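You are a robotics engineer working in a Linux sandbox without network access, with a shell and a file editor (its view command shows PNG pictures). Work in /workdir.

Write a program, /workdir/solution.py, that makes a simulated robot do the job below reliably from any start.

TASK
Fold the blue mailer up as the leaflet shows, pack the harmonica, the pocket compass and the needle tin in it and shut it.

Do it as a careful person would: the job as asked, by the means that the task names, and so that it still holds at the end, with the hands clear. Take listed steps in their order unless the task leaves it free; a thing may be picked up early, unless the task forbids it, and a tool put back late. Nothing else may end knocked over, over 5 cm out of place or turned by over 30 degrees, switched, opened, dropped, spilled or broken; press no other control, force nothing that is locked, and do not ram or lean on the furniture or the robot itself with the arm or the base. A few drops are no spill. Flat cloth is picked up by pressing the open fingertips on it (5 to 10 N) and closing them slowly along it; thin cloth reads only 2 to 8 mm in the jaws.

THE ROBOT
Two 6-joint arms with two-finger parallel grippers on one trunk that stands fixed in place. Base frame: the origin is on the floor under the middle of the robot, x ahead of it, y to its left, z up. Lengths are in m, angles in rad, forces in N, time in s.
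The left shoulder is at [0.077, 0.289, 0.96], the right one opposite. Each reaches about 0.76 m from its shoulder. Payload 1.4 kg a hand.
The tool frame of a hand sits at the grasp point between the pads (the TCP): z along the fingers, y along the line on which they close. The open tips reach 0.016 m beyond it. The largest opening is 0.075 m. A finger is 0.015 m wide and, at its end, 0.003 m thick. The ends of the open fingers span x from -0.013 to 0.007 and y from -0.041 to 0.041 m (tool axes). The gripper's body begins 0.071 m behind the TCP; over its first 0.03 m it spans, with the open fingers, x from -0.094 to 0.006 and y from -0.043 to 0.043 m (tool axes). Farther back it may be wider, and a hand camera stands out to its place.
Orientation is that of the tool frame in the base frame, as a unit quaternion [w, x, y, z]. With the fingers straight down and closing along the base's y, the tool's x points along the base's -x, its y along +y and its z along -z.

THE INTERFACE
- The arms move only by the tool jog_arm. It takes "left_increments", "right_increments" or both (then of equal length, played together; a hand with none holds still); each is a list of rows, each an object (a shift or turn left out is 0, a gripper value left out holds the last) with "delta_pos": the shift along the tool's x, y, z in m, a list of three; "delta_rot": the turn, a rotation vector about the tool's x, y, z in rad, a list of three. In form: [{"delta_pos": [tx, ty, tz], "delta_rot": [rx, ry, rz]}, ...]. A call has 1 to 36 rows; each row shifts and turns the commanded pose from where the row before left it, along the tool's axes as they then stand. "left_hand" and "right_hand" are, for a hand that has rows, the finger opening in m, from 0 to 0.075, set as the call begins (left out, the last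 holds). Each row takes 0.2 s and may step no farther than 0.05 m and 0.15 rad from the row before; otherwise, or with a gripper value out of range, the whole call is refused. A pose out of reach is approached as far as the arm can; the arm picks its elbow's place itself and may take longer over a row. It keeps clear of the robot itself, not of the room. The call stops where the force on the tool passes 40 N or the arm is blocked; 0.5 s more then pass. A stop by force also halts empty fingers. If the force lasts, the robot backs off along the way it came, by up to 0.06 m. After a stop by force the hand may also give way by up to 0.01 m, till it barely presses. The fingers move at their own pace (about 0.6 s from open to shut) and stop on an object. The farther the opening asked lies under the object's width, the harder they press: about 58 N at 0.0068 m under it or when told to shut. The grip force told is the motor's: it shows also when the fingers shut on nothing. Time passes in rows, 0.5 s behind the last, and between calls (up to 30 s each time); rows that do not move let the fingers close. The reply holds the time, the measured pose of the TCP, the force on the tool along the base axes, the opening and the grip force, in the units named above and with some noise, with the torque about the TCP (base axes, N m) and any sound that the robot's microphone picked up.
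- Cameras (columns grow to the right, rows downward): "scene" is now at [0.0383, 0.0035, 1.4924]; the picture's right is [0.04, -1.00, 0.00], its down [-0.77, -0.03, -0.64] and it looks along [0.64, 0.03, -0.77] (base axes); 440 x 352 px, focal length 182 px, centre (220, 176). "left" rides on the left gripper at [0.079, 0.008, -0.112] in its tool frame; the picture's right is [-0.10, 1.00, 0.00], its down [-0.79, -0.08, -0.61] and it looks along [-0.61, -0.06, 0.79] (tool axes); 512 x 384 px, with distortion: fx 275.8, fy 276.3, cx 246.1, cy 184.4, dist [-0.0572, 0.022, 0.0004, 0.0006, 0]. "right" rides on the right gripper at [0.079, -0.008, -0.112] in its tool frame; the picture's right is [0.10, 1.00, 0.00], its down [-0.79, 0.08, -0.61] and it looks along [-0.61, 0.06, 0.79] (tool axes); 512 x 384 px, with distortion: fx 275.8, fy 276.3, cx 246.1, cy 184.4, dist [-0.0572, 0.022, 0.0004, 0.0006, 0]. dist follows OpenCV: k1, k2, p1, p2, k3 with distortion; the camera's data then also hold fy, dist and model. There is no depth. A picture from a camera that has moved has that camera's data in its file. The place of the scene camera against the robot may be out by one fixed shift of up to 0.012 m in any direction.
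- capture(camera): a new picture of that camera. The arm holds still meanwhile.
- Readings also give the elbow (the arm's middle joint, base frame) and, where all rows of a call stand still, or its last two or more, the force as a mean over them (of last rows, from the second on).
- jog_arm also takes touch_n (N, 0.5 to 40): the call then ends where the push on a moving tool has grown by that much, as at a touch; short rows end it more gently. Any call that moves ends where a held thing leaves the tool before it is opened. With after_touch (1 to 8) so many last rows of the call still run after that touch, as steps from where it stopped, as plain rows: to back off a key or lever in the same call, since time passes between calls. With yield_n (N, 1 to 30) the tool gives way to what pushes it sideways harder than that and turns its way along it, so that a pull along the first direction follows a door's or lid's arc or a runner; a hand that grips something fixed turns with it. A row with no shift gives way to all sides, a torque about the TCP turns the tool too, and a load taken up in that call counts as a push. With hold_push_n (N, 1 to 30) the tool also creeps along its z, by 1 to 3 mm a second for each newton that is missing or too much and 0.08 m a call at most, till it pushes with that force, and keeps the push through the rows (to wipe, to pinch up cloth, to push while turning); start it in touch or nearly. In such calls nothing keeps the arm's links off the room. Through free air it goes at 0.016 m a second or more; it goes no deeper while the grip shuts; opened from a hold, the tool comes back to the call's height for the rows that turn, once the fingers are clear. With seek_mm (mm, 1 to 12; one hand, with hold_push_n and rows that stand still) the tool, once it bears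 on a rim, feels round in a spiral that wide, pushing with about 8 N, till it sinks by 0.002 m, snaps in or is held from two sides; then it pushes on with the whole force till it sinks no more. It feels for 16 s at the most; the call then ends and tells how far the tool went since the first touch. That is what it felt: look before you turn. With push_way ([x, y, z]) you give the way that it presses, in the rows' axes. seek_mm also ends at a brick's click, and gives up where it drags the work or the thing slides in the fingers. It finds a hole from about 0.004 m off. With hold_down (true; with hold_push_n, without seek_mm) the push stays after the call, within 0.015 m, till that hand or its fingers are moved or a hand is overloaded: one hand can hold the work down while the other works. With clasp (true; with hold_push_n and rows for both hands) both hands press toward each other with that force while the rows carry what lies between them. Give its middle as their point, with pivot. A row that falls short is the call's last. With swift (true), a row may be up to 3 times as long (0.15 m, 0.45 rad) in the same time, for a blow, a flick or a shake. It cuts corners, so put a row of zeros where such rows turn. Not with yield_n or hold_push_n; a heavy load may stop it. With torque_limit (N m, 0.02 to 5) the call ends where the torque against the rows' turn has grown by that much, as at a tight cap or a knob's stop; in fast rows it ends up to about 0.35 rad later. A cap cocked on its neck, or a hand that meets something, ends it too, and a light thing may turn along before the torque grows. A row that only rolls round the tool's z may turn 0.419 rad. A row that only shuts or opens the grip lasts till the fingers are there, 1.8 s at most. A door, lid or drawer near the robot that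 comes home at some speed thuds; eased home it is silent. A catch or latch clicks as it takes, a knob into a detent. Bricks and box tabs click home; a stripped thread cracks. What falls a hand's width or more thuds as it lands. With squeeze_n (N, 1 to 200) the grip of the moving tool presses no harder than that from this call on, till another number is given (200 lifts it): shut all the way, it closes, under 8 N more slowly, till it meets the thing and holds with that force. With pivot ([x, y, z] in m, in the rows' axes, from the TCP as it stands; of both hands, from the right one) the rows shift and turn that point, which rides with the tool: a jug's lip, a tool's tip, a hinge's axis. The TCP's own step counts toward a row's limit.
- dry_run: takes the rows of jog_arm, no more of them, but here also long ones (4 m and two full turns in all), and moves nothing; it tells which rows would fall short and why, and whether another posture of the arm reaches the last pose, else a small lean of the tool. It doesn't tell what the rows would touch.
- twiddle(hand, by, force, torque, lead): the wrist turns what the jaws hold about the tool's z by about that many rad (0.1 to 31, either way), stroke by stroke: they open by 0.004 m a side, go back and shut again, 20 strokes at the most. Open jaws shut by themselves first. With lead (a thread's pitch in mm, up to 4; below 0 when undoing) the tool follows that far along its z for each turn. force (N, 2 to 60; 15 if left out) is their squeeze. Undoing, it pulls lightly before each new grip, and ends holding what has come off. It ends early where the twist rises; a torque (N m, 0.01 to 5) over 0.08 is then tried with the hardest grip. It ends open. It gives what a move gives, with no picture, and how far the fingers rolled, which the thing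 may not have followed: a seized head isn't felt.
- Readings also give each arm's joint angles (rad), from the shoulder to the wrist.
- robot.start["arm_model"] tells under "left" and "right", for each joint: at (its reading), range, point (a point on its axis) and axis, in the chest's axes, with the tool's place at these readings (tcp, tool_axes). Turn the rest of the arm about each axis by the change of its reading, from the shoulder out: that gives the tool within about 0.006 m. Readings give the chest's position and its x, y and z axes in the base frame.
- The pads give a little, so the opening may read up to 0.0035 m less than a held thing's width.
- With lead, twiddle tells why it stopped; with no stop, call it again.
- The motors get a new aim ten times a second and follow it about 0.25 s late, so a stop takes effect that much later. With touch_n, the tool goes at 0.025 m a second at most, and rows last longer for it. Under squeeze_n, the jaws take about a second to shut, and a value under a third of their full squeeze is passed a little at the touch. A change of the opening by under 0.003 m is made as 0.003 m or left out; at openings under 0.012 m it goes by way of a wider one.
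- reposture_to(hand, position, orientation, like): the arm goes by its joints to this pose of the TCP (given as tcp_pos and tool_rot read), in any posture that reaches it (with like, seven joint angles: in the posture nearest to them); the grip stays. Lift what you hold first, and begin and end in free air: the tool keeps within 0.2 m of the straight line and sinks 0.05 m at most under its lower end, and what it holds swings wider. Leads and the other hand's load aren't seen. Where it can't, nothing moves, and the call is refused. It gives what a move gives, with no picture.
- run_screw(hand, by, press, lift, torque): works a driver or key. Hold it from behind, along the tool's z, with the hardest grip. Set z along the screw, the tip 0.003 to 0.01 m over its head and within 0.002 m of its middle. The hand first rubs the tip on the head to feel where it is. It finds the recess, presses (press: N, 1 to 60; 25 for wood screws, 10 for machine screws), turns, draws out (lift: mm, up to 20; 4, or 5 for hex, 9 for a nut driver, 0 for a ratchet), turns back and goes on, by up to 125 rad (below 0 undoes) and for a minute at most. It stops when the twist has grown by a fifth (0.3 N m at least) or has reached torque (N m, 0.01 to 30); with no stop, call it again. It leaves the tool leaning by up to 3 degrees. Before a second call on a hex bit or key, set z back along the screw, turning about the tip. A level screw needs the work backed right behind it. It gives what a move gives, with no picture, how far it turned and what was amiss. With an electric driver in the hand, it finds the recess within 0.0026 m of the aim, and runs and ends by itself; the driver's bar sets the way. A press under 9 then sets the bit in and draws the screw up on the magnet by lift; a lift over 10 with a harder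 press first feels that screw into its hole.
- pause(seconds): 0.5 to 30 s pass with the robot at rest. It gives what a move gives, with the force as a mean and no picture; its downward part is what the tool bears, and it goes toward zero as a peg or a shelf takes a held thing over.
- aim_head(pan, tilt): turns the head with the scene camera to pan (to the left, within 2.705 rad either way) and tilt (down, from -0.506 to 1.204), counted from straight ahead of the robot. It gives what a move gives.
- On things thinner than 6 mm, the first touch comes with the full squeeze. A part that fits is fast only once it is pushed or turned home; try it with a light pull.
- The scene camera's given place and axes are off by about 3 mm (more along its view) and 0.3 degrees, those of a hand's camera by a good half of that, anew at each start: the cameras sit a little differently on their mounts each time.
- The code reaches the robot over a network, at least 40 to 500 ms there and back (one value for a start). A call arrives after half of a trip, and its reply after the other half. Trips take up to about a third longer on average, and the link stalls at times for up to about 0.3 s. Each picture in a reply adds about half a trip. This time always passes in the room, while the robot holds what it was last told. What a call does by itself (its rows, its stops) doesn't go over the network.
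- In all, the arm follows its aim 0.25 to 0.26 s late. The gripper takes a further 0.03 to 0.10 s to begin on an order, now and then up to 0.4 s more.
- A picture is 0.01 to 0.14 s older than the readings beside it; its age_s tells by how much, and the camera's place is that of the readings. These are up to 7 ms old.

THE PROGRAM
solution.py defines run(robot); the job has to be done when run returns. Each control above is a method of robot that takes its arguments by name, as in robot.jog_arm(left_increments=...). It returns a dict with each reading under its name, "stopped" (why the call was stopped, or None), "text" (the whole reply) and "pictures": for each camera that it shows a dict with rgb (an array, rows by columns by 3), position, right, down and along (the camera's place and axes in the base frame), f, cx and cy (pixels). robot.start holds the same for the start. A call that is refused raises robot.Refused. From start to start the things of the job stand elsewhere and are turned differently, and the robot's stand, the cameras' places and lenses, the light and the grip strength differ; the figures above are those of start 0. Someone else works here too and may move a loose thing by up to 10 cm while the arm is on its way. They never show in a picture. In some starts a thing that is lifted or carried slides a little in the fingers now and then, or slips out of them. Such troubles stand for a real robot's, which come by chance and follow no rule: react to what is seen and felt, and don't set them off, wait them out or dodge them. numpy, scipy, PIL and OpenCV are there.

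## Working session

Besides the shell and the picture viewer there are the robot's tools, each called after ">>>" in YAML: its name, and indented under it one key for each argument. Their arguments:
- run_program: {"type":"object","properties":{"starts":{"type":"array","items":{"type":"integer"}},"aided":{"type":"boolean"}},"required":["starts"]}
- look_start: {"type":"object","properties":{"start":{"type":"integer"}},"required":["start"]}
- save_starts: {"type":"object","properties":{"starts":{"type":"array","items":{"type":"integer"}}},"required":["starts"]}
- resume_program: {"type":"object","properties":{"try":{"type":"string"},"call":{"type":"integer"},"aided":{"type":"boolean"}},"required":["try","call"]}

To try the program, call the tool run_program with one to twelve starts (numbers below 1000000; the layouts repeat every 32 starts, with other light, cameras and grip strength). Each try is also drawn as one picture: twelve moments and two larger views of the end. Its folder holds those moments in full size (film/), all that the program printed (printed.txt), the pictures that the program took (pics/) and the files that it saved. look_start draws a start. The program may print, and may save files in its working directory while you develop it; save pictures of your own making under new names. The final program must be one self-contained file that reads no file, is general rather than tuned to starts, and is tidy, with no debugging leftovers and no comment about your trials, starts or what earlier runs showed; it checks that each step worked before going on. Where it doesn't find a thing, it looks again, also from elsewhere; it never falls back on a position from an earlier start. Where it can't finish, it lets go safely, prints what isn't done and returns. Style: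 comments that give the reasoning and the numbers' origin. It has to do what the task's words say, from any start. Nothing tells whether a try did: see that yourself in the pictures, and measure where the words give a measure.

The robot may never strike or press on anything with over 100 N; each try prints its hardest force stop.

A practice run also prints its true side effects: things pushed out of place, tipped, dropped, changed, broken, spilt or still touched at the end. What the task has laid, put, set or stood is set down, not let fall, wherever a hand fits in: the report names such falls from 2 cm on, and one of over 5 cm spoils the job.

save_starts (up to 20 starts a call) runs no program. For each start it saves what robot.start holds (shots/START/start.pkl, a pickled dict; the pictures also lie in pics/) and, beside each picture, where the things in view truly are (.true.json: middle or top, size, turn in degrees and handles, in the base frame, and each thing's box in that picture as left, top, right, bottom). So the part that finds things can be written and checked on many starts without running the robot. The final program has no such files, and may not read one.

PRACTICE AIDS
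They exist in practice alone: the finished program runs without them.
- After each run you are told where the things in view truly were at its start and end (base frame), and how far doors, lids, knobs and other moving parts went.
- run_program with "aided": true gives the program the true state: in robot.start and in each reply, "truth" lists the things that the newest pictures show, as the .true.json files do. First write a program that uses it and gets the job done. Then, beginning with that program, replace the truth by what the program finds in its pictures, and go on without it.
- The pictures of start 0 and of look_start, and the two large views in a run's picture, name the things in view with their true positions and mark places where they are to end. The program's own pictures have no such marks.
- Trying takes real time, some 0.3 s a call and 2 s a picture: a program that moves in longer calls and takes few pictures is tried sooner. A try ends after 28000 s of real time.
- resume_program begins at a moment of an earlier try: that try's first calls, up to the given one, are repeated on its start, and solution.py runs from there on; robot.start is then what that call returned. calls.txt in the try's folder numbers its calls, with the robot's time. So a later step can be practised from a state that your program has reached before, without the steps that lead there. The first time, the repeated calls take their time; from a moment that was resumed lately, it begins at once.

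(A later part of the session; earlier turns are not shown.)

```bash
cd /workdir; cat dev/n_pack.py dev/o_place.py
```

```text
GRASP = (-1, 0, 10)    # the point of the pads that holds a thing (mm, tool axes) ...
GRASP_HEIGHT = 0.010   # ... this far above its underside, which leaves the fingertips 4 mm over the table


class Packer(Worker):
    """Finds, picks up and sets down the three things."""
    grip = None   # of the thing that is being carried: the thing, the hand, its turn on the table and its tilt

    def find_things(self, things, views, tints):
        for thing in things:
            others = [other.pos for other in self.things if other.pos is not None and other is not thing]

            def allowed(places):
                return self.table.near_bare(places) & np.all([np.linalg.norm(places - p, axis=2) > 0.025 for p in others], 0)

            score, pos, yaw = thing.search(views, tints, np.array([0.5, 0.0]), (0.33, 0.69), 3 * MM, np.arange(-90, 90, 10), allowed)
            print('   found', thing.name, '%.2f' % score, pos * 1e3, yaw)
            thing.pos, thing.yaw = (pos, yaw) if score > 0.35 else (None, 0.0)

    def search_table(self, things):
        """Look the whole table over again for things that are not where they were."""
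        self.aside(*self.arms)
        views = []
        for arm in self.arms:
            views += self.look_over(arm)
            self.aside(arm)
        self.find_things(things, views, [tints_of(view, self.box) for view in views])

    def spot(self, arm, thing):
        """Look for the thing within 12 cm of where it was, then place it to a millimetre; unseen, it counts as lost."""
        views = [self.look(arm)]
        tints = [tints_of(views[0], self.box)]
        _, pos, yaw = thing.search(views, tints, thing.pos, 0.12, 3 * MM, np.arange(-90, 90, 7.5), self.table.near_bare)
        score, pos, yaw = thing.search(views, tints, pos, 0.006, MM, yaw + np.arange(-9, 10, 1.5))
        SPOTTED(self, thing, views[0], score, pos, yaw)
        thing.pos, thing.yaw = pos if score > 0.3 else None, yaw
        if thing.round and score > 0.3:
            thing.find_loop(views[0], tints[0])

    def fits(self, arm, pos, rot, opening, tree, room=0.004):
        """Whether the open hand can come down on a place, and lift off from it."""
        at = np.r_[pos, TABLE + GRASP_HEIGHT]
        postures = [arm.reaches(p, rot, GRASP) for p in (at, at + 0.04 * UP, at - 0.085 * rot[:, 2])]
        return all(postures) and self.gaps(tree, np.array([arm.balls(q[0], opening, loaded=False) for q in postures])).min() > room

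    @staticmethod
    def opening_for(thing):
        return min(0.075, thing.width + 0.024)

    def grips(self, thing, tilts):
        """The ways to take a thing, best first: hand, the hand's turn on the table, and its pitch and lean."""
        tree, found = self.obstacles(thing, lowest=0.008), []
        for arm in self.arms:
            bearing, distance = self.bearing(arm, thing.pos)
            for yaw in bearing + np.arange(-90, 91, 15) if thing.round else thing.yaw + np.array([0, 180]):
                cost = abs(wrap(yaw - bearing)) / 90 + 6 * distance
                if thing.round:   # keep the loop from under the fingers; aslant, it needs no room in the mailer
                    aside = abs(abs(wrap(thing.yaw - yaw)) - 90)
                    cost += 3 * (aside < 35) + 1 * (aside > 58)
                found += [(cost + 0.4 * rank, arm, yaw, tilt) for rank, tilt in enumerate(tilts)]
        for _, arm, yaw, (pitch, lean) in sorted(found, key=lambda grip: grip[0]):
            tilt = rot_x(lean) @ rot_y(-pitch) @ DOWN
            if self.fits(arm, thing.pos, rot_z(yaw) @ tilt, self.opening_for(thing), tree):
                yield arm, yaw, tilt

    def pick(self, thing, tilts):
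        """Take a thing and lift it by 3 cm. Returns how far ahead of the pads it sits, or None where no such grip fits."""
        body, hovering = self.body, None
        for _ in range(12):
            if thing.pos is None:
                self.search_table([thing])
                hovering = None
            if thing.pos is None:
                raise Trouble('the %s is not on the table' % thing.name)
            grip = next(self.grips(thing, tilts), None)
            if grip is None:
                return None
            arm, yaw, tilt = grip
            rot, at = rot_z(yaw) @ tilt, np.r_[thing.pos, TABLE + GRASP_HEIGHT]
            hover = at - 0.085 * rot[:, 2]
            if hovering is not arm or np.linalg.norm(arm.pose(arm.q_aim, arm.tip)[0] - hover) > 0.02:
                self.aside(body.other(arm))
                self.travel(arm, hover, rot, GRASP, self.opening_for(thing))
                body.settle(arm, within=2 * MM, rounds=2)
                hovering = arm
                self.spot(arm, thing)
                continue
            hovering = None
            body.follow(Way(arm, GRASP).to(hover, rot).to(at - 0.025 * rot[:, 2], speed=0.015))
            body.settle(arm, within=1.5 * MM)
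            body.follow(Way(arm, GRASP).to(at, speed=0.006))
            body.settle(arm, within=1.5 * MM, rounds=2)
            if arm.lag()[2] > -0.006:   # else a finger has come down on the thing
                body.rest(arm, rows=5, opening=0, squeeze_n=25)
                body.follow(Way(arm, GRASP).by(0.03 * UP * self.holds(arm, thing), speed=0.008))
            print('   pick', thing.name, arm.hand, 'gap %.1f' % (arm.gap * 1e3))
            if not self.holds(arm, thing):
                self.let_go(arm, self.opening_for(thing), back=0.085)
                continue
            spots = (thing.cloud()[::2] - 0.005 * UP - at) @ rot + np.array(GRASP) * MM
            arm.load, self.grip = np.c_[spots, np.full(len(spots), 0.008)], (thing, *grip)
            thing.pos, thing.yaw = None, thing.yaw - yaw
            ahead = self.offset(arm, thing)
            if abs(ahead) < thing.length / 6:
                return ahead
            self.lay(at[:2], yaw)   # so far from the pads, it would soon slip out
        raise Trouble('the %s could not be picked up' % thing.name)

    @staticmethod
    def holds(arm, thing):
        return -0.004 < arm.gap - thing.width < 0.007

    def offset(self, arm, thing):
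        """How far ahead of the pads' middle the held thing sits. The fingers hide much of its outline."""
        self.body.settle(arm, within=3 * MM, rounds=1)
        view, (pos, rot) = self.look(arm), arm.pose(tip=np.array(GRASP) * MM)
        ahead = unit(cross(rot[:, 1], UP))
        score, seen, _ = thing.search([view], [tints_of(view)], pos[:2], 0.025, MM, [np.arctan2(ahead[1], ahead[0]) / DEG],
                                      lambda places: np.abs((places - pos[:2]) @ rot[:2, 1]) < 0.004, pos[2] - GRASP_HEIGHT, on_wood=False)
        IN_HAND(self, thing, view, score, (seen - pos[:2]) @ ahead[:2], pos, ahead)
        return (seen - pos[:2]) @ ahead[:2] if score > 0.13 else 0.0

    def set_down(self, at, rot, opening, nudge=(0, 0, 0)):
        """Lower the carried thing the last bit and open the fingers."""
        body, (thing, arm, _, _) = self.body, self.grip
        body.follow(Way(arm, GRASP).to(at + 0.008 * UP, rot, speed=0.008))
        body.settle(arm, within=1.5 * MM, rounds=2)
        body.follow(Way(arm, GRASP).to(at + 0.002 * UP, speed=0.004).to(at + nudge, speed=0.003))
        if not self.holds(arm, thing):
            raise Trouble('the %s has slipped from the fingers' % thing.name)
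        arm.load, self.grip = Arm.load, None
        body.rest(arm, rows=3, opening=opening, squeeze_n=200)

    def lay(self, pos, yaw):
        """Put the carried thing on the table, and see where it has come to lie."""
        thing, arm, _, tilt = self.grip
        rot, at = rot_z(yaw) @ tilt, np.r_[pos, TABLE + GRASP_HEIGHT]
        self.travel(arm, at + 0.03 * UP, rot, GRASP)
        self.set_down(at, rot, self.opening_for(thing))
        self.body.follow(Way(arm, GRASP).by(-0.085 * rot[:, 2], speed=0.015))
        thing.pos, thing.yaw = pos, thing.yaw + yaw
        self.spot(arm, thing)

    def put_away(self, keep_out):
        """Lay the carried thing at the nearest place that keeps off these points and where the hand can take it again."""
        (thing, arm, _, tilt), table = self.grip, self.table
        taken = table.distance(np.vstack([keep_out] + [other.cloud()[:, :2] for other in self.things if other.pos is not None]))
        places, tree = table.places[::2, ::2].reshape(-1, 2), self.obstacles(lowest=0.008)
        reach = np.linalg.norm(places - arm.chain.point[0, :2], axis=1)
        places = places[(reach < 0.53) & (reach > 0.25) & (table.room(places) > 0.06) & (taken[table.cell(places)] > thing.width / 2 + 0.015)]
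        cost = np.linalg.norm(places - arm.pose()[0][:2], axis=1) - 2 * np.minimum(taken[table.cell(places)], 0.06)
        for pos in places[np.argsort(cost)]:
            yaw = self.bearing(arm, pos)[0]
            discs = thing.balls(pos, yaw)
            if ((taken[table.cell(discs)] > discs[:, 2] + 0.012) & (discs[:, 0] - discs[:, 2] > table.edge + 0.015)).all() and \
                    all(self.fits(arm, pos, rot_z(yaw) @ t, self.opening_for(thing), tree, 0.012) for t in (tilt, rot_y(-19) @ DOWN)):
                print('   park', thing.name, pos * 1e3)
                return self.lay(pos, yaw)
        self.lay(arm.pose(tip=np.array(GRASP) * MM)[0][:2], self.grip[2])

    def park(self, thing, keep_out):
        """Move a thing out of the way, with any grip that fits."""
        if self.pick(thing, [(22, 0), (10, 0), (0, 0), (32, 0), (10, 10), (10, -10), (42, 0), (10, 20), (10, -20), (-12, 0), (-24, 0)]) is None:
            self.rake(thing)
        else:
            self.put_away(keep_out)

    def rake(self, thing):
        """Draw a thing that no grip fits toward the middle of a hand's reach, with the shut fingertips on its top.
        The hand leans sideways, since its camera would meet the table if it pitched that far."""
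        body, tip, top = self.body, (1, 0, 14), np.r_[thing.pos, TABLE + thing.HEIGHT]
        arm = self.left if top[1] > 0 else self.right
        bearing, distance = self.bearing(arm, top)
        lean = np.interp(distance, (0.4, 0.68), (10, 52))
        rot = rot_z(bearing) @ rot_y(-lean) @ rot_z(-90 * arm.side * (lean > 30)) @ DOWN
        stroke = np.array([0.45, 0.28 * arm.side, top[2]]) - top
        stroke *= min(1, 0.09 / np.linalg.norm(stroke))
        self.aside(body.other(arm))
        self.travel(arm, top + 0.04 * UP, rot, tip, 0)
        body.settle(arm, within=2 * MM, rounds=2)
        body.follow(Way(arm, tip).to(top, speed=0.006).to(push=-6 * UP, rows=2).by(stroke, push=2 * unit(stroke) - 6 * UP, speed=0.005))
        self.ease(arm)
        body.follow(Way(arm, tip).by(0.06 * UP, speed=0.012))
        thing.pos = thing.pos + stroke[:2]
        self.spot(arm, thing)

    def in_box(self, arm, thing):
        """Whether the thing's outline shows on the mailer's floor. The harmonica's is faint, as it mirrors the card."""
        pos = self.box.point((-35, 30 * arm.side, 170))
        self.aside(self.body.other(arm))
        view = self.look_from(arm, pos, self.hand(arm, 0, np.interp(self.bearing(arm, pos)[1], (0.43, 0.55), (0, 25))))
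        score, seen, yaw = thing.search([view], [tints_of(view)], self.box.point((0, 0, 0))[:2], (0.04, 0.065), 2 * MM,
                                        np.arange(-90, 90, 6), floor=TABLE + CARD * MM, on_wood=False)
        IN_BOX(self, thing, view, score, seen, yaw)
        return score > (0.35 if thing.length > 0.06 else 0.58)

    def pack(self, thing, u, v, pitch, lean=0.0):
        """Lay a thing at (u, v) on the mailer's floor: lengthwise from front to back, or with a lean across the back.
        The last 5 mm take it toward the back, since the tuck flap needs room behind the front wall."""
        body, tilts = self.body, [(pitch, 0), (pitch - 7, 0), (pitch + 7, 0)]
        if thing.pos is None:
            self.search_table([thing])
        if thing.pos is None and any(self.in_box(arm, thing) for arm in self.arms):
            return
        for _ in range(5):
            ahead = self.pick(thing, tilts)
            if ahead is not None:
                break
            self.park(thing, self.box.cloud()[:, :2])
        else:
            raise Trouble('no grip on the %s fits into the mailer' % thing.name)
        box, (_, arm, _, tilt) = self.box, self.grip
        spin = -90 * arm.side if lean else 0
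        rot = rot_z(box.yaw) @ rot_y(-lean) @ rot_z(spin) @ tilt
        at = box.point((u, v, CARD + 11 + lean / 6)) - ahead * box.way(rot_z(spin)[:, 0])
        self.travel(arm, at + box.way((-0.025, 0, 0.11)), rot, GRASP)
        body.follow(Way(arm, GRASP).to(at + 0.066 * UP, speed=0.012))
        body.settle(arm, within=1.5 * MM)
        self.set_down(at, rot, thing.width + 0.009, box.way((0.005, 0, 0)))
        body.follow(Way(arm, GRASP).by(box.way((-0.006, 0, 0.03)), speed=0.008).by(box.way((-0.024, 0, 0.08)), speed=0.012))
        if not self.in_box(arm, thing):
            self.search_table([thing])
        if thing.pos is not None:
            raise Trouble('the %s is not in the mailer' % thing.name)


FRONT, BACK, LID, TUCK = 'front wall', 'back wall', 'lid', 'tuck flap'
PIVOT = np.array([40.0, 0, 0])   # the flat blank fits in a circle of 237 mm about this point


class Placer(Packer):
    """Makes room on the table and slides the flat blank to where both hands can work on it."""

    def take_stock(self):
        views = self.survey()
        tints = [tints_of(view, self.box) for view in views]
        self.table = table = Table(views, tints, self.box)
        self.find_things(self.things, views, tints)
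        for _ in range(2):
            lost = [thing for thing in self.things if thing.pos is None]
            if lost:
                self.search_table(lost)
        for thing in self.things:
            if thing.pos is None:
                raise Trouble('the %s is nowhere to be seen' % thing.name)
        table.take_out(self.things)
        self.choose_places()

    def choose_places(self):
        """The work is done near x = 0.42, where both arms reach best, and midway between the wall and the kit."""
        table = self.table
        strip = table.places[table.bare & (np.abs(table.places[..., 0] - 0.48) < 0.06)][:, 1]
        y = np.clip(np.percentile(strip, (2, 98)).mean() - 0.03, -0.06, 0.05)
        x = max(0.42, table.edge + 0.10)
        while table.room((x, min(y, 0) + 0.04)) < 0.252 and x > table.edge + 0.07:
            x -= 0.005
        self.crosswise = x, min(y, 0), 90.0                      # the lid to the left
        self.lengthwise = max(0.42, table.edge + 0.10), y, 0.0   # the lid away from the robot
        print('   edge %.3f' % table.edge, 'C %.3f %.3f' % (x, y), 'span', np.percentile(strip, (2, 98)) * 1e3)

    def stroke(self, box):
        """The next stroke toward the crosswise place, in five stages: of those that keep the blank 12 mm from the
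        leaflet, the one that leaves the least to do."""
        shift = (Mailer(*self.crosswise).point(PIVOT) - box.point(PIVOT))[:2]
        spin = wrap(self.crosswise[2] - box.yaw)
        if np.linalg.norm(shift) < 0.012 and abs(spin) < 4:
            return []
        shares = [(a / (np.linalg.norm(shift) // 0.14 + 1), b / (abs(spin) // 55 + 1)) for b in (1, 0.5, 0) for a in (1, 0.5)]
        for a, b in shares:
            stages = [Mailer(*(box.point(PIVOT)[:2] + s * a * shift - rot_z(yaw)[:2] @ PIVOT * MM), yaw)
                      for s in np.linspace(0, 1, 5) for yaw in [box.yaw + s * b * spin]]
            rooms = [self.table.room(stage.cloud()).min() for stage in stages]
            if min(rooms) >= min(0.012, rooms[0]):
                break
        return stages

    def clear_table(self):
        """Move the things that lie where the blank will pass, or where the hands will work close over the table."""
        clouds, stages = [], [self.box]
        while stages and len(clouds) < 40:
            clouds += [stage.cloud() for stage in stages]
            stages = self.stroke(stages[-1])
        places = self.table.places.reshape(-1, 2)
        work = np.zeros(len(places), bool)
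        for (x, y, _), right, left in ((self.crosswise, -0.3, 0.4), (self.lengthwise, -0.35, 0.35)):
            ahead, beside = (places - (x, y)).T
            work |= (np.hypot(ahead, beside) < 0.235) | ((ahead > -0.06) & (ahead < 0.10) & (beside > right) & (beside < left))
        keep_out = np.vstack([cloud[:, :2] for cloud in clouds] + [places[work]])
        distance = self.table.distance(keep_out)
        for _ in range(8):
            for thing in self.things:
                if thing.pos is None or distance[self.table.cell(thing.cloud())].min() < 0.01:
                    self.park(thing, keep_out)
                    break
            else:
                return

    def slide(self, stages):
        """A fingertip of each hand presses on the blank with 7 N, and both carry it through the stages."""
        body, tip, paths = self.body, (4, 0, 14), {}
        spots = np.array([(u, v, CARD) for u in range(-100, 251, 10) for v in range(-200, 201, 10)
                          if abs(v) <= (200 if abs(u) <= 30 else 110 if abs(u) <= 80 else 60)])
        tracks = np.array([stage.point(spots) for stage in stages])
        for arm in self.arms:
            cost = np.linalg.norm(tracks[..., :2] - (0.40, self.crosswise[1] + 0.02 + 0.17 * arm.side), axis=2).max(0)
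            cost += 5 * np.maximum(self.table.edge + 0.025 - tracks[..., 0].min(0), 0)
            paths[arm] = path = tracks[:, cost.argmin()]
            self.travel(arm, path[0] + 0.05 * UP, self.outreach(arm, path[0]), tip, 0)
        body.settle(*self.arms, within=3 * MM, rounds=1)
        self.measure(None, *self.arms)
        if np.linalg.norm(self.box.point(spots) - tracks[0], axis=1).max() > 0.012:
            return
        body.follow(*(Way(arm, tip).to(path[0] + 0.008 * UP, speed=0.012).to(path[0], speed=0.004).to(push=-7 * UP, rows=2)
                      for arm, path in paths.items()))
        ways = [Way(arm, tip) for arm in paths]
        rows = int(max(np.linalg.norm(path[1] - path[0]) for path in paths.values()) / 0.008) + 1
        for way, path in zip(ways, paths.values()):
            way.to(push=-7 * UP + 4 * unit(path[1] - path[0]), rows=2)   # 4 N is about what the blank drags with
            for before, point in zip(path, path[1:]):
                way.to(point, self.outreach(way.arm, point), push=-7 * UP + 4 * unit(point - before), rows=rows)
        body.follow(*ways)
        body.follow(*(Way(arm, tip).by(-arm.lag()[:3] * (1, 1, 0), push=-7 * UP, rows=2).to(push=np.zeros(3), rows=2)
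                      .by(0.06 * UP, speed=0.012) for arm in self.arms))
        self.box = stages[-1]
        self.measure(None, *self.arms, shift=0.02)

    def place_blank(self):
        for _ in range(12):
            stages = self.stroke(self.box)
            if not stages:
                self.box = self.box.moved(self.box.x, self.box.y, wrap(self.box.yaw))
                return
            self.slide(stages)
        raise Trouble('the blank does not slide into place')
```

```bash
cd /workdir; sed -n 1,230p dev/p_fold.py
```

```text
SEATS = ((8, 0.3), (5, 0.5), (12, 0.3), (8, 0));SKIP=False


class Folder(Placer):
    """The hands' moves on the mailer. Card springs back by over a third of a bend, so each crease is bent to about
    145 degrees and held there to stay near 90."""

    def approach(self, arm, aim, tip, opening, loose=()):
        """Hover at the pose that aim() gives and measure the mailer from there, until the two agree."""
        for _ in range(3):
            pos, rot = aim()
            self.travel(arm, pos, rot, tip, opening)
            self.body.settle(arm, within=3 * MM, rounds=1)
            self.measure(None, *self.arms, loose=loose)
            if np.linalg.norm(aim()[0] - pos) < 0.015:
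                break

    # ---- holding the mailer

    def hold(self, arm, spot, panel='floor', lean=35, pitch=10, force=21, brace=5, via=(0, 0, 0.07)):
        """Press the shut fingers on a level panel, braced against the other hand's push."""
        body, tip, level = self.body, (5, 3 * arm.side, 14), self.box.folds.copy()

        def place():
            return self.box.folded(level).point((*spot, CARD / 2), panel) + CARD / 2 * MM * UP

        self.aside(body.other(arm))
        self.approach(arm, lambda: (place() + self.box.way(via), self.hand(arm, lean, pitch)), tip, 0)
        point = place()
        body.follow(Way(arm, tip).to(point + 0.012 * UP, self.hand(arm, lean, pitch), speed=0.02))
        body.settle(arm, within=2 * MM, rounds=2)
        body.follow(Way(arm, tip).to(point, speed=0.005).to(push=-force * UP - brace * arm.side * self.hand(arm)[:, 1], rows=4))

    def unhold(self, arm, via=(0, 0, 0.08)):
        self.body.follow(Way(arm, arm.tip / MM).by(-arm.lag()[:3] * (1, 1, 0), push=np.zeros(6), rows=3).by(self.box.way(via), speed=0.015))

    def pinch(self, arm, name, grip, opening, folds):
        """Take a panel by its faces, coming in along the fingers. The jaws set the creases to these folds.
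        grip(mailer) gives the pose."""
        def hover():
            pos, rot = grip(self.box.folded(folds))
            return pos - 0.075 * rot[:, 2], rot

        self.aside(self.body.other(arm))
        self.approach(arm, hover, TIP, opening)
        self.box = self.box.folded(folds)
        pos, rot = grip(self.box)
        self.body.follow(Way(arm, TIP).to(pos - 0.06 * rot[:, 2], rot, speed=0.012))
        self.body.settle(arm, within=2 * MM, rounds=2)
        self.body.follow(Way(arm, TIP).to(pos, speed=0.012))
        self.close_on(arm, name)

    def close_on(self, arm, name):
        """Shut gently, in two steps, and note where the hand sits on the panel."""
        thickness = 9 * MM if name == 'floor' else CARD * MM
        self.body.settle(arm, within=1.5 * MM, rounds=2)
        self.body.rest(arm, opening=thickness + 0.006)
        self.body.rest(arm, rows=3, opening=0)
        print('   pinch', name, arm.hand, '%.1f' % (arm.gap * 1e3))
        if not -0.002 < arm.gap - thickness < 0.002:
            raise Trouble('the %s hand has missed the %s' % (arm.hand, name))
        pos, rot = arm.pose(arm.q_aim, np.array(TIP) * MM)
        self.held = name, self.box.local(pos, name), self.box.frame(name)[0].T @ rot

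    def pinch_front(self, arm):
        """Take the standing front wall from above, the hand leaning away along it. Where that is toward the robot,
        a grip no nearer than x = 0.348 keeps the hand's camera 20 mm from the plate that the arms stand on."""
        tilt, v = rot_x(-30 * arm.side) @ rot_z(-90 * arm.side) @ DOWN, np.clip((self.box.x - 0.348) / MM, 12, 45) * arm.side
        self.pinch(arm, FRONT, lambda box: (box.point((-90, v, CARD / 2), FRONT), rot_z(box.yaw) @ tilt), 0.036, {FRONT: 90})

    def pinch_tuck(self, arm, fold=16):
        """Take the tuck flap from above. That holds the lid, leaning back a little so that its wings clear the sides."""
        tilt = rot_y(6 - fold) @ rot_x(-30 * arm.side) @ rot_z(-90 * arm.side) @ DOWN
        self.pinch(arm, TUCK, lambda box: (box.point((232, 35 * arm.side, CARD / 2), TUCK), rot_z(box.yaw) @ tilt), 0.06, {LID: -6, TUCK: fold})

    def pinch_side(self, arm):
        self.pinch(arm, 'floor', lambda box: (box.point((-5, 85 * arm.side, 32)), self.hand(arm, 0, 28)), 0.04, {})

    def pinch_ear(self, arm):
        """Take the folded back ear from above and bear down on it, which sets the back wall upright."""
        name = arm.hand + ' back ear'

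        def grip(box):
            rot = box.frame(name)[0] @ box.folded({BACK: 90}).frame(name)[0].T @ self.hand(arm, 0, 40)
            return box.point((82, 115 * arm.side, CARD / 2), name), rot

        self.pinch(arm, name, grip, 0.036, {name: 90})
        self.carry(arm, self.box.sweep([BACK], [self.box.folds[BACK]], [90.1], step=4))

    def carry(self, arm, states, weight=0.0):
        """Take the pinched panel through these states of the mailer, bearing down on it with a weight (N)."""
        (name, spot, rot), way = self.held, Way(arm, TIP)
        for box in states:
            way.to(box.point(spot, name), box.frame(name)[0] @ rot, push=-weight * UP)
        self.body.follow(way)
        self.box = states[-1]

    def move_to(self, arm, place, rounds=3):
        start, end = self.box.state()[:3], np.array(place)
        count = int(max(abs(end - start)[2] / 3, np.linalg.norm((end - start)[:2]) / 0.01)) + 2
        self.carry(arm, [self.box.moved(*at) for at in np.linspace(start, end, count)])
        self.body.settle(arm, within=1.5 * MM, rounds=rounds)

    def press_down(self, arm):
        self.body.follow(Way(arm, TIP).to(push=-12 * UP, rows=3))

    def roll_box(self, arm, angle):
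        """Tip the pinched mailer about the edge of its floor on the holder's side."""
        name, spot, rot = self.held
        edge, spin = self.box.point((0, 88 * arm.side, 0)), turn(self.box.way((1, 0, 0)), -angle * arm.side * DEG)
        pos, rot = edge + spin @ (self.box.point(spot, name) - edge), spin @ self.box.frame(name)[0] @ rot
        self.body.follow(Way(arm, TIP).to(push=np.zeros(6), rows=2).to(pos + angle * MM * UP, rot, rows=4))
        self.body.settle(arm, within=1.5 * MM, rounds=2)

    # ---- bending creases

    def lift(self, arm, name, spot, moment, end_on=12.0):
        """Start a flat flap: a pad presses end-on against its cut edge and carries it up to 44 degrees by friction.
        The first 21 degrees of a bend are elastic; the crease's moment (N m) grows over them."""
        body, panel, gap = self.body, PANELS[name], 30
        tip, spot = (1, gap / 2 * arm.side, 14), np.array([*spot, 0.0])
        radius = (spot - panel.hinge) @ panel.outward * MM
        self.approach(arm, lambda: (self.box.point(spot + 10 * panel.outward, name) + 0.06 * UP, self.hand(arm, 8)), tip, gap * MM)
        box, rot = self.box, self.hand(arm, 8)
        start, outward = box.point(spot, name), box.way(panel.outward, name)
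        body.follow(Way(arm, tip).to(start + 0.007 * (outward + UP), rot, speed=0.015))
        body.settle(arm, within=2 * MM, rounds=2)
        body.follow(Way(arm, tip).to(start + 0.005 * outward, push=-3 * UP, speed=0.004).to(start, push=-3 * UP - 5 * outward, rows=3)
                    .to(push=-3 * UP - end_on * outward, rows=3).to(push=-end_on * outward, rows=2))

        def station(fold, share):
            bent = box.folded({name: fold})
            along, normal = bent.way(panel.outward, name), bent.way(UP, name)
            return bent.point(spot, name), rot, normal * share * moment / radius - end_on * along, [normal]

        finger, rest = Finger(arm, tip, [7]), box.folds[name]
        if self.steer({finger: [station(fold, min(1, (fold - rest) / 21)) for fold in np.arange(rest + 2, 45, 2)]}, 3, astray=0.022):
            self.steer({finger: [station(44 - 21 * s, 1 - s) for s in np.linspace(0.2, 1, 5)]}, 5)
        self.box = box.folded({name: 12})
        body.follow(Way(arm, tip).to(push=np.zeros(3), rows=3).by(0.025 * self.box.way(panel.outward, name), speed=0.01).by(0.04 * UP, speed=0.02))

    def tilt_up(self, arm, name, spot, angle, pitch=8, seconds=0, holder=None):
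        """Slide one finger's pad under a flap's edge and raise it. Where the flap lies flat, the hand that holds the
        mailer tips it for that moment."""
        body, gap, panel = self.body, 40, PANELS[name]
        tip = (3, gap / 2 * arm.side, 16)

        def under(out):
            point = self.box.point((*spot, 0), name) + out * self.box.way(panel.outward)
            return np.r_[point[:2], TABLE + 0.006 if holder else max(TABLE + 0.004, point[2] - 0.008)]

        self.approach(arm, lambda: (under(0.04) + 0.05 * UP, self.hand(arm, 53, pitch)), tip, gap * MM)
        box, outward = self.box, self.box.way(panel.outward)
        if holder:
            self.roll_box(holder, 5)
        body.follow(Way(arm, tip).to(under(0.033), self.hand(arm, 53, pitch), speed=0.012))
        body.settle(arm, within=1.5 * MM, rounds=2)
        body.follow(Way(arm, tip).to(under(0.008), speed=0.005))
        if holder:
            self.roll_box(holder, 0)
            self.press_down(holder)

        def station(fold):
            bent = box.folded({name: fold})
            normal, along = bent.way(UP, name), bent.way(panel.outward, name)
            return bent.point((*spot, 0), name), self.hand(arm, np.interp(fold, (0, 120), (53, 38)), pitch), 3 * normal, [normal, along]

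        self.bend(Finger(arm, tip, (9, 2.5)), station, box.folds[name], angle, seconds, 0.65 * angle)
        body.follow(Way(arm, tip).to(station(0.4 * angle)[0] + 0.01 * outward, push=np.zeros(6), speed=0.008).by(0.035 * outward, speed=0.01))
        self.box = box.folded({name: 0.6 * (angle - 9)})

    def bend(self, finger, station, first, angle, seconds, back_to):
        """Push a flap to an angle, hold it, and go back with it so that it doesn't snap."""
        self.steer({finger: [station(fold) for fold in np.r_[np.arange(first, angle, 5), [angle] * 6]]})
        if seconds:
            self.robot.pause(seconds=seconds)
        self.steer({finger: [station(fold) for fold in np.arange(angle, back_to, -6)]})

    def scoop(self, arm, name, spot, pitch=22, opening=0.026):
        """Take a low flap by its faces: the lower finger goes under its edge and lifts it into line with the jaws."""
        body, panel = self.body, PANELS[name]

        def under(out):
            raised = self.box.folded({name: max(self.box.folds[name], 36)})
            along, normal = -raised.way(panel.outward, name), raised.way(UP, name)
            across = cross(normal, along)
            rot = np.array([across, normal, along]).T * (np.array([1, 1, 1]) if across[0] < 0 else np.array([-1, -1, 1]))
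            sloped = self.box.folded({name: 1.3 * max(self.box.folds[name] - 20, 0)})   # a steep flap's edge passes between the jaws
            point = self.box.point((*spot, 0), name) + out * sloped.way(panel.outward, name)
            point[2] = max(TABLE + 0.007, point[2] - 0.008)
            return point + opening / 2 * normal, rot @ rot_y(-pitch)

        self.approach(arm, lambda: (under(0.046)[0] + 0.05 * UP, under(0)[1]), TIP, opening)
        body.follow(Way(arm, TIP).to(*under(0.036), speed=0.012))
        body.settle(arm, within=2 * MM, rounds=2)
        body.follow(Way(arm, TIP).to(under(0.006)[0], speed=0.006))
        self.box = self.box.folded({name: max(self.box.folds[name], 36)})
        body.follow(Way(arm, TIP).to(self.box.point((*spot, CARD / 2), name), speed=0.005))
        self.close_on(arm, name)

    def raise_lid(self, arm):
        """Lift the back wall by the far end of the lid; a light pull along the lid keeps the creases between straight."""
        self.scoop(arm, TUCK, (253, 0))
        box, (_, spot, rot), chain = self.box, self.held, (BACK, LID, TUCK)

        def station(bent, pull):
            return (bent.point(spot, TUCK), bent.frame(TUCK)[0] @ rot, bent.way((pull, 0, 0), LID),
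                    [bent.way(UP, LID), np.r_[0, 0, 0, bent.way((0, 1, 0))]])

        finger, start = Finger(arm, TIP, (10, 0.6)), [box.folds[name] for name in chain]
        self.steer({finger: [station(bent, 1) for bent in box.sweep(chain, start, (start[0] + 15, 8, 14), (80, 8, 7), step=4)]})
        self.robot.pause(seconds=5)
        self.steer({finger: [station(bent, 0) for bent in box.sweep(chain, (80, 8, 7), (45, 2, 17), step=4)]})
        self.let_go(arm)
        self.box = box.folded({BACK: 40, LID: 0, TUCK: 17})

    def push_wall(self, arm, name, v, angle, last_lean, pitch):
        """Reach in under a wall that is raised a little, and push it over with the shut fingertips."""
        body, tip, outward = self.body, (3, -2 * arm.side, 16), PANELS[name].outward
        spot = 99.5 * outward + (0, v, 0)

        def station(fold):
            bent = self.box.folded({name: fold})
            normal, along = bent.way(UP, name), bent.way(outward, name)
            return (bent.point(spot, name), self.hand(arm, np.interp(fold, (70, 120), (56, last_lean)), pitch),
                    normal * np.clip((fold - self.box.folds[name] + 8) / 12, 0, 4), [normal, along])

        def ahead(out, up=0.0):
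```

```bash
cd /workdir; sed -n 231,420p dev/p_fold.py; cat dev/q_job.py
```

```text
            pos, rot = station(max(16, self.box.folds[name] - 25))[:2]
            return pos + self.box.way(out * outward + up * UP), rot

        far = np.interp(self.box.folds[name], (40, 80), (0.17, 0.05)) if name == BACK else 0.03   # clear of the lid
        self.approach(arm, lambda: ahead(far + 0.03, 0.02), tip, 0, loose=[name])
        if self.box.folds[name] < 15:
            raise Trouble('the %s lies too low to reach under it' % name)
        body.follow(Way(arm, tip).to(*ahead(far, 0.008 * (name == BACK)), speed=0.012))
        body.settle(arm, within=2 * MM, rounds=2)
        body.follow(Way(arm, tip).to(*ahead(0), speed=0.008))
        self.bend(Finger(arm, tip, (9, 2.5)), station, max(20, self.box.folds[name] - 20), angle, 15, 95)
        body.follow(Way(arm, tip).to(station(70)[0] + self.box.way(0.03 * outward), push=np.zeros(6), speed=0.008))
        # Near the end of the bend, the ears meet the flat side walls and are bent back a little.
        self.box = self.box.folded({name: 86, **{ear: -14 for ear in CREASES if PANELS[ear].parent == name and ear.endswith('ear')}})

    def push_flap(self, arm, name):
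        """Bend an ear or a wing of the lid in with the shut fingertips."""
        body, tip, panel = self.body, (1, 0, 11), PANELS[name]
        # Where to push (u, v), from and to which fold, the hand's last pitch, and the crease's resistance (N).
        # The ears are hard to see against the blue behind them, so the push starts behind any place where they can be.
        u, v, first, angle, pitch, force = {FRONT: (-72, 123, -54, 140, 15, 1.0), BACK: (72, 123, -35, 138, 24, 1.0),
                                            LID: (172, 119, -20, 162, 40, 1.6)}[panel.parent]

        def station(fold):
            bent = self.box.folded({name: fold})
            normal = bent.way(UP, name)
            return (bent.point((u, v * arm.side, -4), name), self.hand(arm, 52, np.interp(fold, (90, 140), (27, pitch))),
                    normal * np.clip(fold / 12, 0, force), [normal, bent.way(panel.outward, name)])

        def beside(fold, out, up):
            pos, rot = station(fold)[:2]
            return pos + self.box.way((0, out * arm.side, up)), rot

        self.approach(arm, lambda: beside(first, 0.045, 0.035), tip, 0)
        body.follow(Way(arm, tip).to(*beside(first, 0, 0), speed=0.012))
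        body.settle(arm, within=2 * MM, rounds=2)
        self.bend(Finger(arm, tip, (5, 2.5)), station, first + 6, angle, 12, 75)
        body.follow(Way(arm, tip).to(station(60)[0], push=np.zeros(6), speed=0.008).to(beside(60, 0.05, 0.03)[0], speed=0.012))
        self.box = self.box.folded({name: 84})

    def right_front(self, arm):
        """Nudge the front wall upright: a rising side levers it outward by its ear, and that ear then props the side up."""
        tip = (-1, 0, 14)

        def before(out):
            return self.box.point((-53 - out, 45 * arm.side, 50)), self.hand(arm, 25, 20)

        self.approach(arm, lambda: (before(30)[0] + 0.03 * UP, before(30)[1]), tip, 0, loose=[arm.hand + ' outer wall'])
        self.body.follow(Way(arm, tip).to(*before(22), speed=0.012))
        self.body.settle(arm, within=2 * MM, rounds=2)
        self.body.follow(Way(arm, tip).to(*before(-3), push=self.box.way((3, 0, 0)), speed=0.004).stay(10).to(*before(25), push=np.zeros(3), speed=0.008))
        self.box = self.box.folded({FRONT: 87})

    def roll_in(self, arm):
        """One finger sweeps the side over its ears and down inside, until the jaws have it double between them.
        Returns whether its tab has then clicked into the floor."""
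        body, side, gap, pitch = self.body, arm.side, 50, 48
        tip, names = (4, -side * gap / 2, 15), [arm.hand + name for name in (' outer wall', ' wall top', ' inner wall')]

        def station(v, w, lean, force, slope):
            normal, along = (self.box.way((0, side * np.sin(a * DEG), -np.cos(a * DEG))) for a in (slope, slope - 90))
            return self.box.point((26, side * v, w)), self.hand(arm, lean, pitch), force * normal, [normal, along]

        # The path (v, w, lean, force, slope of the card) follows the inner wall's end as it swings in.
        keys = [(88.3 + 108 * np.cos(a * DEG), 108 * np.sin(a * DEG), 52, 1.5 * min(1, (a - 30) / 40), a - 180) for a in range(30, 91, 5)]
        path = np.array([(88, 108, 52, 3, -90), (70, 102, 50, 3, -68), (55, 91, 45, 3, -45), (47, 78, 34, 3, -22),
                         (44.7, 66, 25, 3, 0), (42, 50, 15, 3, 20), (42, 33, 6, 3, 35)])
        if self.box.folds[names[2]] > 35:   # rolled before and sprung open: the other finger raises the outer wall
            path[:2] = (108, 80, 52, 0, -90), (80, 85, 50, 2, -68)
            keys = [path[0]]
        keys += list(np.linspace(path[:-1], path[1:], 5, axis=1)[:, 1:].reshape(-1, 5))
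        self.approach(arm, lambda: (station(*keys[0])[0] + self.box.way((0, 0.04 * side, 0.01)), station(*keys[0])[1]), tip, gap * MM,
                      loose=names[:1])
        if self.box.folds[names[0]] < 20:
            raise Trouble('the %s side has not come up' % arm.hand)
        box, stations, body.heard = self.box, [station(*key) for key in keys], ''
        body.follow(Way(arm, tip).to(*stations[0][:2], speed=0.01))
        body.settle(arm, within=2 * MM, rounds=2)
        self.steer({Finger(arm, tip, (9, 2.5)): stations + stations[-1:] * 4})
        tip, rot = (4, 0, 15), self.hand(arm, 0, pitch)
        body.follow(Way(arm, tip).to(box.point((28, side * 72, 28)), rot, push=-2 * UP, rows=3), openings={arm: 0.036})
        body.follow(Way(arm, tip).to(box.point((32, side * 82, 22)), push=-1 * UP, rows=3), openings={arm: 0.022})
        self.box = box.folded(dict.fromkeys(names, 90))
        clicked = any(self.seat(arm, pitch, *how) for how in SEATS)
        self.let_go(arm, back=0.09)
        return clicked

    def seat(self, arm, pitch, squeeze, twist):
        """The tab only finds its slot while the inner wall lies against the ears. A hard squeeze takes it there, a light
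        one (N) and a twist (N m) keep it there, and the palm between the fingers presses it home from the top."""
        body, box, side, tip, palm = self.body, self.box, arm.side, (4, 0, 15), (6, 0, -71)
        torque = box.way((side * twist, 0, 0))
        body.follow(Way(arm, tip).to(box.point((32, side * 85, 23)), self.hand(arm, 0, pitch), push=np.zeros(6), rows=3))
        body.rest(arm, rows=3, opening=0, squeeze_n=200)
        body.rest(arm, rows=3, opening=0, squeeze_n=squeeze)
        if SKIP: return False
        body.follow(Way(arm, palm).to(box.point((-28, side * 84, 66)), self.hand(arm, -2, pitch), push=np.r_[-10 * UP, torque], speed=0.004))
        body.rest(arm, rows=1)
        body.follow(Way(arm, palm).to(push=np.r_[-19 * UP, torque], rows=3))
        body.rest(arm, rows=3)
        body.rest(arm, rows=2, opening=0.016, squeeze_n=200)
        return 'click' in body.heard

    def bend_tuck(self, arm):
        """Bend the pinched tuck flap forward as far as the wrist can follow; 4 N keep the mailer from tipping."""
        chain = (LID, TUCK)
        self.carry(arm, self.box.sweep(chain, [self.box.folds[name] for name in chain], (-7, 48), (-10, 86), step=3), weight=4)
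        WATCH(self, {Finger(arm, TIP, [0]): 0}, 0)
        self.robot.pause(seconds=5)
        self.carry(arm, self.box.sweep(chain, (-10, 86), (-3, 48), step=3), weight=2)

    def back_up(self, arm):
        """Set the shut fingertips behind the back wall, as a stop that keeps the mailer from sliding away."""
        tip = (5, 0, 13)

        def behind(out, back):
            rot = self.hand(arm, 55, -4)
            return self.box.point((53 + out, 0, 48)) - back * rot[:, 2], rot

        self.approach(arm, lambda: behind(30, 0.03), tip, 0)
        self.body.follow(Way(arm, tip).to(*behind(10, 0), speed=0.012))
        self.body.settle(arm, within=1.5 * MM, rounds=2)
        self.body.follow(Way(arm, tip).to(*behind(0, 0), speed=0.003))

    def close_lid(self, arm, tuck=120):
        """Straddle the corner between lid and tuck flap: the front finger pushes the flap down, the jaws carry the
        corner as a wedge into the mailer, and the rear finger presses the lid home. The flap passes the front wall
        from 107 degrees on, and at 115 it meets the wings. Bent beyond 130 it would no longer press on that wall,
        which is what holds the lid."""
        body, v, chain = self.body, 8 * arm.side, (LID, TUCK)

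        def hand(pitch):
            return rot_z(self.box.yaw) @ rot_y(-pitch) @ rot_x(-20 * arm.side) @ rot_z(-90 * arm.side) @ DOWN

        def on_tuck(bent, force, pitch=1, closing=0):
            normal, out = bent.way(UP, TUCK), np.interp(bent.folds[TUCK], (50, 110, tuck), (37, 44, 40))
            return (bent.point((214.1 + out, v, 0), TUCK), hand(pitch), force * normal + closing * bent.way(UP, LID),
                    [normal, bent.way((1, 0, 0), TUCK)])

        def wedge(fold):
            return on_tuck(self.box.folded({LID: fold, TUCK: tuck}), 4.5, 1 + fold / 2, min(1.5, fold / 10))

        def on_lid(fold, pitch, force):
            bent = self.box.folded({LID: fold})
            normal = bent.way(UP, LID)
            return bent.point((214.1 - 42, v, 0), LID), hand(pitch), force * normal, [normal, bent.way((1, 0, 0), LID)]

        def jaws(gap, side, station):
            finger.tip = (2, side * arm.side * gap / 2, 16)
            body.follow(finger.way([station] * 2), openings={arm: gap * MM})
            WATCH(self, {finger: 0}, gap)
            finger.make_up(station[3])

        finger = Finger(arm, (2, -arm.side * 26, 16), (3, 2.5))
        self.approach(arm, lambda: (on_tuck(self.box, 0)[0] + 0.04 * UP, hand(10)), finger.tip, 0.052)
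        lid, first = (self.box.folds[name] for name in chain)
        body.follow(Way(arm, finger.tip).to(on_tuck(self.box, 0)[0] + 0.01 * UP, hand(1), speed=0.008))
        body.settle(arm, within=1.5 * MM, rounds=3)
        self.steer({finger: [on_tuck(bent, min(2.5, (bent.folds[TUCK] - first) / 8)) for bent in self.box.sweep(chain, (lid, first), (lid + 2, 90), (0, 110), step=4)]})
        finger = Finger(arm, finger.tip, (1.5, 7), (-7, -4))
        jaws(40, -1, wedge(2))
        self.steer({finger: [wedge(fold) for fold in [*range(4, 46, 3), *range(46, 69, 2), 68, 68]]})
        for _ in range(5):
            if arm.lag()[2] > -0.003:
                break
            self.steer({finger: [wedge(68)] * 2})
        else:
            raise Trouble('the tuck flap does not pass the front wall')
        finger = Finger(arm, finger.tip, (5, 2.5))
        for gap, pitch in ((48, 24), (54, 14), (66, 8)):
            jaws(gap, 1, on_lid(69, pitch, 2.5))
        self.steer({finger: [on_lid(fold, 8, 4) for fold in [*range(72, 94, 3), 94, 94]]})
        self.robot.pause(seconds=5)
        body.follow(Way(arm, finger.tip).by(0.06 * UP, push=np.zeros(3), speed=0.004))
        self.box = self.box.folded({LID: 90, TUCK: 90})

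    def press_lid(self, arm):
        """Press the lid down near its front edge. Returns how high above the table the fingertips have come to rest."""
        self.box = self.box.folded({LID: 90, TUCK: 90})
        self.hold(arm, (190, 15 * arm.side), LID, lean=10, pitch=15, force=14, brace=0)
        self.robot.pause(seconds=10)
        height = arm.pose(tip=arm.tip)[0][2] - TABLE
        self.unhold(arm)
        return height


class Job(Folder):
    """The steps of the leaflet. Each one ends with a check, and can be run again from what a failed try has left."""

    def fold_of(self, *names):
        self.measure(None, *self.arms, loose=names, doubt=45)
        return self.box.folds[names[0]]

    def check(self, name, least):
        if self.fold_of(name) < least:
            raise Trouble('the %s stands at %.0f degrees only' % (name, self.box.folds[name]))

    def lay_out(self):
        self.clear_table()
        self.place_blank()

    def start_flap(self, holder, spot, panel, name, edge, moment):
        """Get a flat flap off the table, pressing harder on its edge with each try."""
        if self.box.folds[name] > 9:
            return
        self.hold(holder, spot, panel)
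        for attempt in range(4):
            self.lift(self.body.other(holder), name, edge, moment, end_on=12 + attempt)
            if self.fold_of(name) > 9:
                return self.unhold(holder)
        raise Trouble('the %s does not come off the table' % name)

    def start_front(self):
        """Raise the front wall so far that the shut fingers get under it later, while the floor is easy to hold."""
        left, right = self.arms
        self.start_flap(left, (-5, 25), 'floor', FRONT, (-114.3, 25), 0.24)
        if self.box.folds[FRONT] <= 21:
            self.hold(left, (15, 25), force=18, brace=2)
            self.tilt_up(right, FRONT, (-105, 25), 50)
            self.check(FRONT, 21)
            self.unhold(left)

    def fold_back(self):
        left, right = self.arms
        if self.box.folds[BACK] < 20:
            self.start_flap(right, (165, 0), LID, TUCK, (271.2, 0), 0.2)
        self.hold(right, (-20, 0), force=19, brace=0, lean=42)
        if self.box.folds[BACK] < 20:
            self.raise_lid(left)
        self.push_wall(left, BACK, 0, 148, 35, 10)
        self.unhold(right)
        self.check(BACK, 72)

    def fold_front(self):
        left, right = self.arms
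        self.hold(left, (22, 36), force=20, brace=2, lean=-4, pitch=24, via=(-0.022, 0.01, 0.085))
        self.push_wall(right, FRONT, -22, 142, 56, 0)
        self.unhold(left, via=(-0.022, 0.01, 0.1))
        self.check(FRONT, 76)

    def fold_ears(self, arm):
        """The other hand turns the mailer's lid away from the robot, so that each hand has a side, and holds it.
        The front ear has to give way first, and is pushed once more as the fingers may drag it out on their way back."""
        holder = self.body.other(arm)
        self.pinch_front(holder)
        self.move_to(holder, self.lengthwise)
        self.press_down(holder)
        for name in (' front ear', ' back ear', ' front ear'):
            self.push_flap(arm, arm.hand + name)
            self.check(arm.hand + name, 55)
        self.let_go(holder)

    def fold_side(self, arm):
        """A side that stands by itself at the start of a further try has latched unheard."""
        holder, outer = self.body.other(arm), arm.hand + ' outer wall'
        second, standing = holder.hand + ' outer wall' in self.fast, self.box.folds[outer] > 84
        if self.attempt and self.box.folds[outer] < 25:   # ears that stick out by 20 degrees keep the side down
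            for side in [arm] if second else [arm, holder]:
                self.fold_ears(side)
        if second:
            self.pinch_side(holder)
            self.move_to(holder, self.lengthwise)
        else:
            self.pinch_ear(holder)
        self.press_down(holder)
        if self.box.folds[outer] < 25:
            self.tilt_up(arm, outer, (0, 203 * arm.side), 88, pitch=15, holder=holder)
        if not second:
            self.right_front(arm)
        clicked = self.roll_in(arm)
        self.let_go(holder)
        self.check(outer, 78)
        if not clicked and not standing:
            raise Trouble('the %s side has not clicked home' % arm.hand)
        self.box = self.box.folded({name: 90 for name in (FRONT, BACK, arm.hand + ' front ear', arm.hand + ' back ear')})
        self.fast |= {arm.hand + name for name in (' outer wall', ' wall top', ' inner wall', ' front ear', ' back ear')}
        if second:
            self.fast |= {FRONT, BACK}

    def put_in(self, thing, *place):
        """Pack a thing; first bring the mailer back if it has strayed from where both hands reach into it."""
        self.aside(*self.arms)
        self.measure(None, *self.arms)
        away = self.box.state()[:3] - self.lengthwise
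        if np.linalg.norm(away[:2]) > 0.03 or abs(away[2]) > 10:
            holder = self.left if away[1] > 0 else self.right
            self.pinch_side(holder)
            self.move_to(holder, self.lengthwise)
            self.let_go(holder, back=0.09)
            self.aside(holder)
            self.measure(None, *self.arms)
        self.pack(thing, *place)

    def fold_wing(self, arm):
        holder, name = self.body.other(arm), arm.hand + ' lid wing'
        if self.box.folds[name] < 65:
            self.pinch_tuck(holder)
            self.push_flap(arm, name)
            self.check(name, 65)
            self.let_go(holder)

    def fold_tuck(self):
        """The left hand draws the mailer to where its wrist turns farthest, and bends the flap there."""
        left, right = self.arms
        self.pinch_tuck(left, np.clip(self.box.folds[TUCK], 16, 45))
        self.move_to(left, (max(0.42, self.table.edge + 0.08), 0.05, 0), rounds=0)
        self.back_up(right)
        self.bend_tuck(left)
        self.let_go(left)
        self.aside(left)
        self.check(TUCK, 28)

    def shut(self):
        left, right = self.arms
        if self.box.folds[LID] < 65:
            self.back_up(right)
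            self.close_lid(left)
            self.aside(left, right)
            self.check(LID, 65)
        height = self.press_lid(left)
        print('   lid height %.1f' % (height * 1e3))
        self.aside(left)
        self.check(LID, 72)

    def steps(self):
        """What each step is to do, the creases that it works on, and the call."""
        (left, right), (harmonica, compass, tin) = self.arms, self.things
        return [('finding the blank and the things', [], self.take_stock),
                ('laying the blank out', [], self.lay_out),
                ('raising the front wall', [FRONT], self.start_front),
                ('folding the back wall', [BACK, LID, TUCK], self.fold_back),
                ('folding the front wall', [FRONT], self.fold_front),
                *(('folding the %s ears' % arm.hand, [arm.hand + ' front ear', arm.hand + ' back ear'], self.fold_ears, arm)
                  for arm in (right, left)),
                *(('rolling the %s side in' % arm.hand, [arm.hand + name for name in (' outer wall', ' wall top', ' inner wall')], self.fold_side, arm)
                  for arm in (right, left)),
                ('packing the harmonica', [], self.put_in, harmonica, 23, 0, 12, 19),
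                ('packing the pocket compass', [], self.put_in, compass, -18, -26, 22),
                ('packing the needle tin', [], self.put_in, tin, -18, 30, 22),
                ('folding the left lid wing', ['left lid wing'], self.fold_wing, left),
                ('folding the right lid wing', ['right lid wing'], self.fold_wing, right),
                ('folding the tuck flap', [LID, TUCK], self.fold_tuck),
                ('shutting the lid', [LID, TUCK], self.shut)]

    def withdraw(self):
        """Stop pushing, put down what is carried, let go of the card and take both hands away."""
        for arm in self.arms:
            arm.relax()
        self.body.rest(*self.arms, rows=3)
        if self.grip and self.holds(self.grip[1], self.grip[0]):
            self.put_away(self.box.cloud()[:, :2])
        self.grip = None
        for arm in self.arms:
            arm.load = Arm.load
            if arm.pose()[0][2] < TABLE + 0.2:
                with contextlib.suppress(Trouble):
                    self.let_go(arm, 0.075 if arm.pose()[0][2] > TABLE + 0.11 else min(0.075, arm.gap + 0.016))
        self.aside(*self.arms)

    def insist(self, creases, step, *args):
        """Run a step; where it fails, withdraw, look at the mailer afresh and run it again, four times in all."""
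        for self.attempt in range(4):
            try:
                if self.attempt and self.table:
                    self.measure(None, *self.arms, loose=creases, doubt=45, shift=0.05)
                return step(*args)
            except (Trouble, self.robot.Refused) as error:
                trouble = error
                TROUBLED(error)
            for _ in range(2):
                with contextlib.suppress(Trouble, self.robot.Refused):
                    self.withdraw()
                    break
        raise Trouble(trouble)
```

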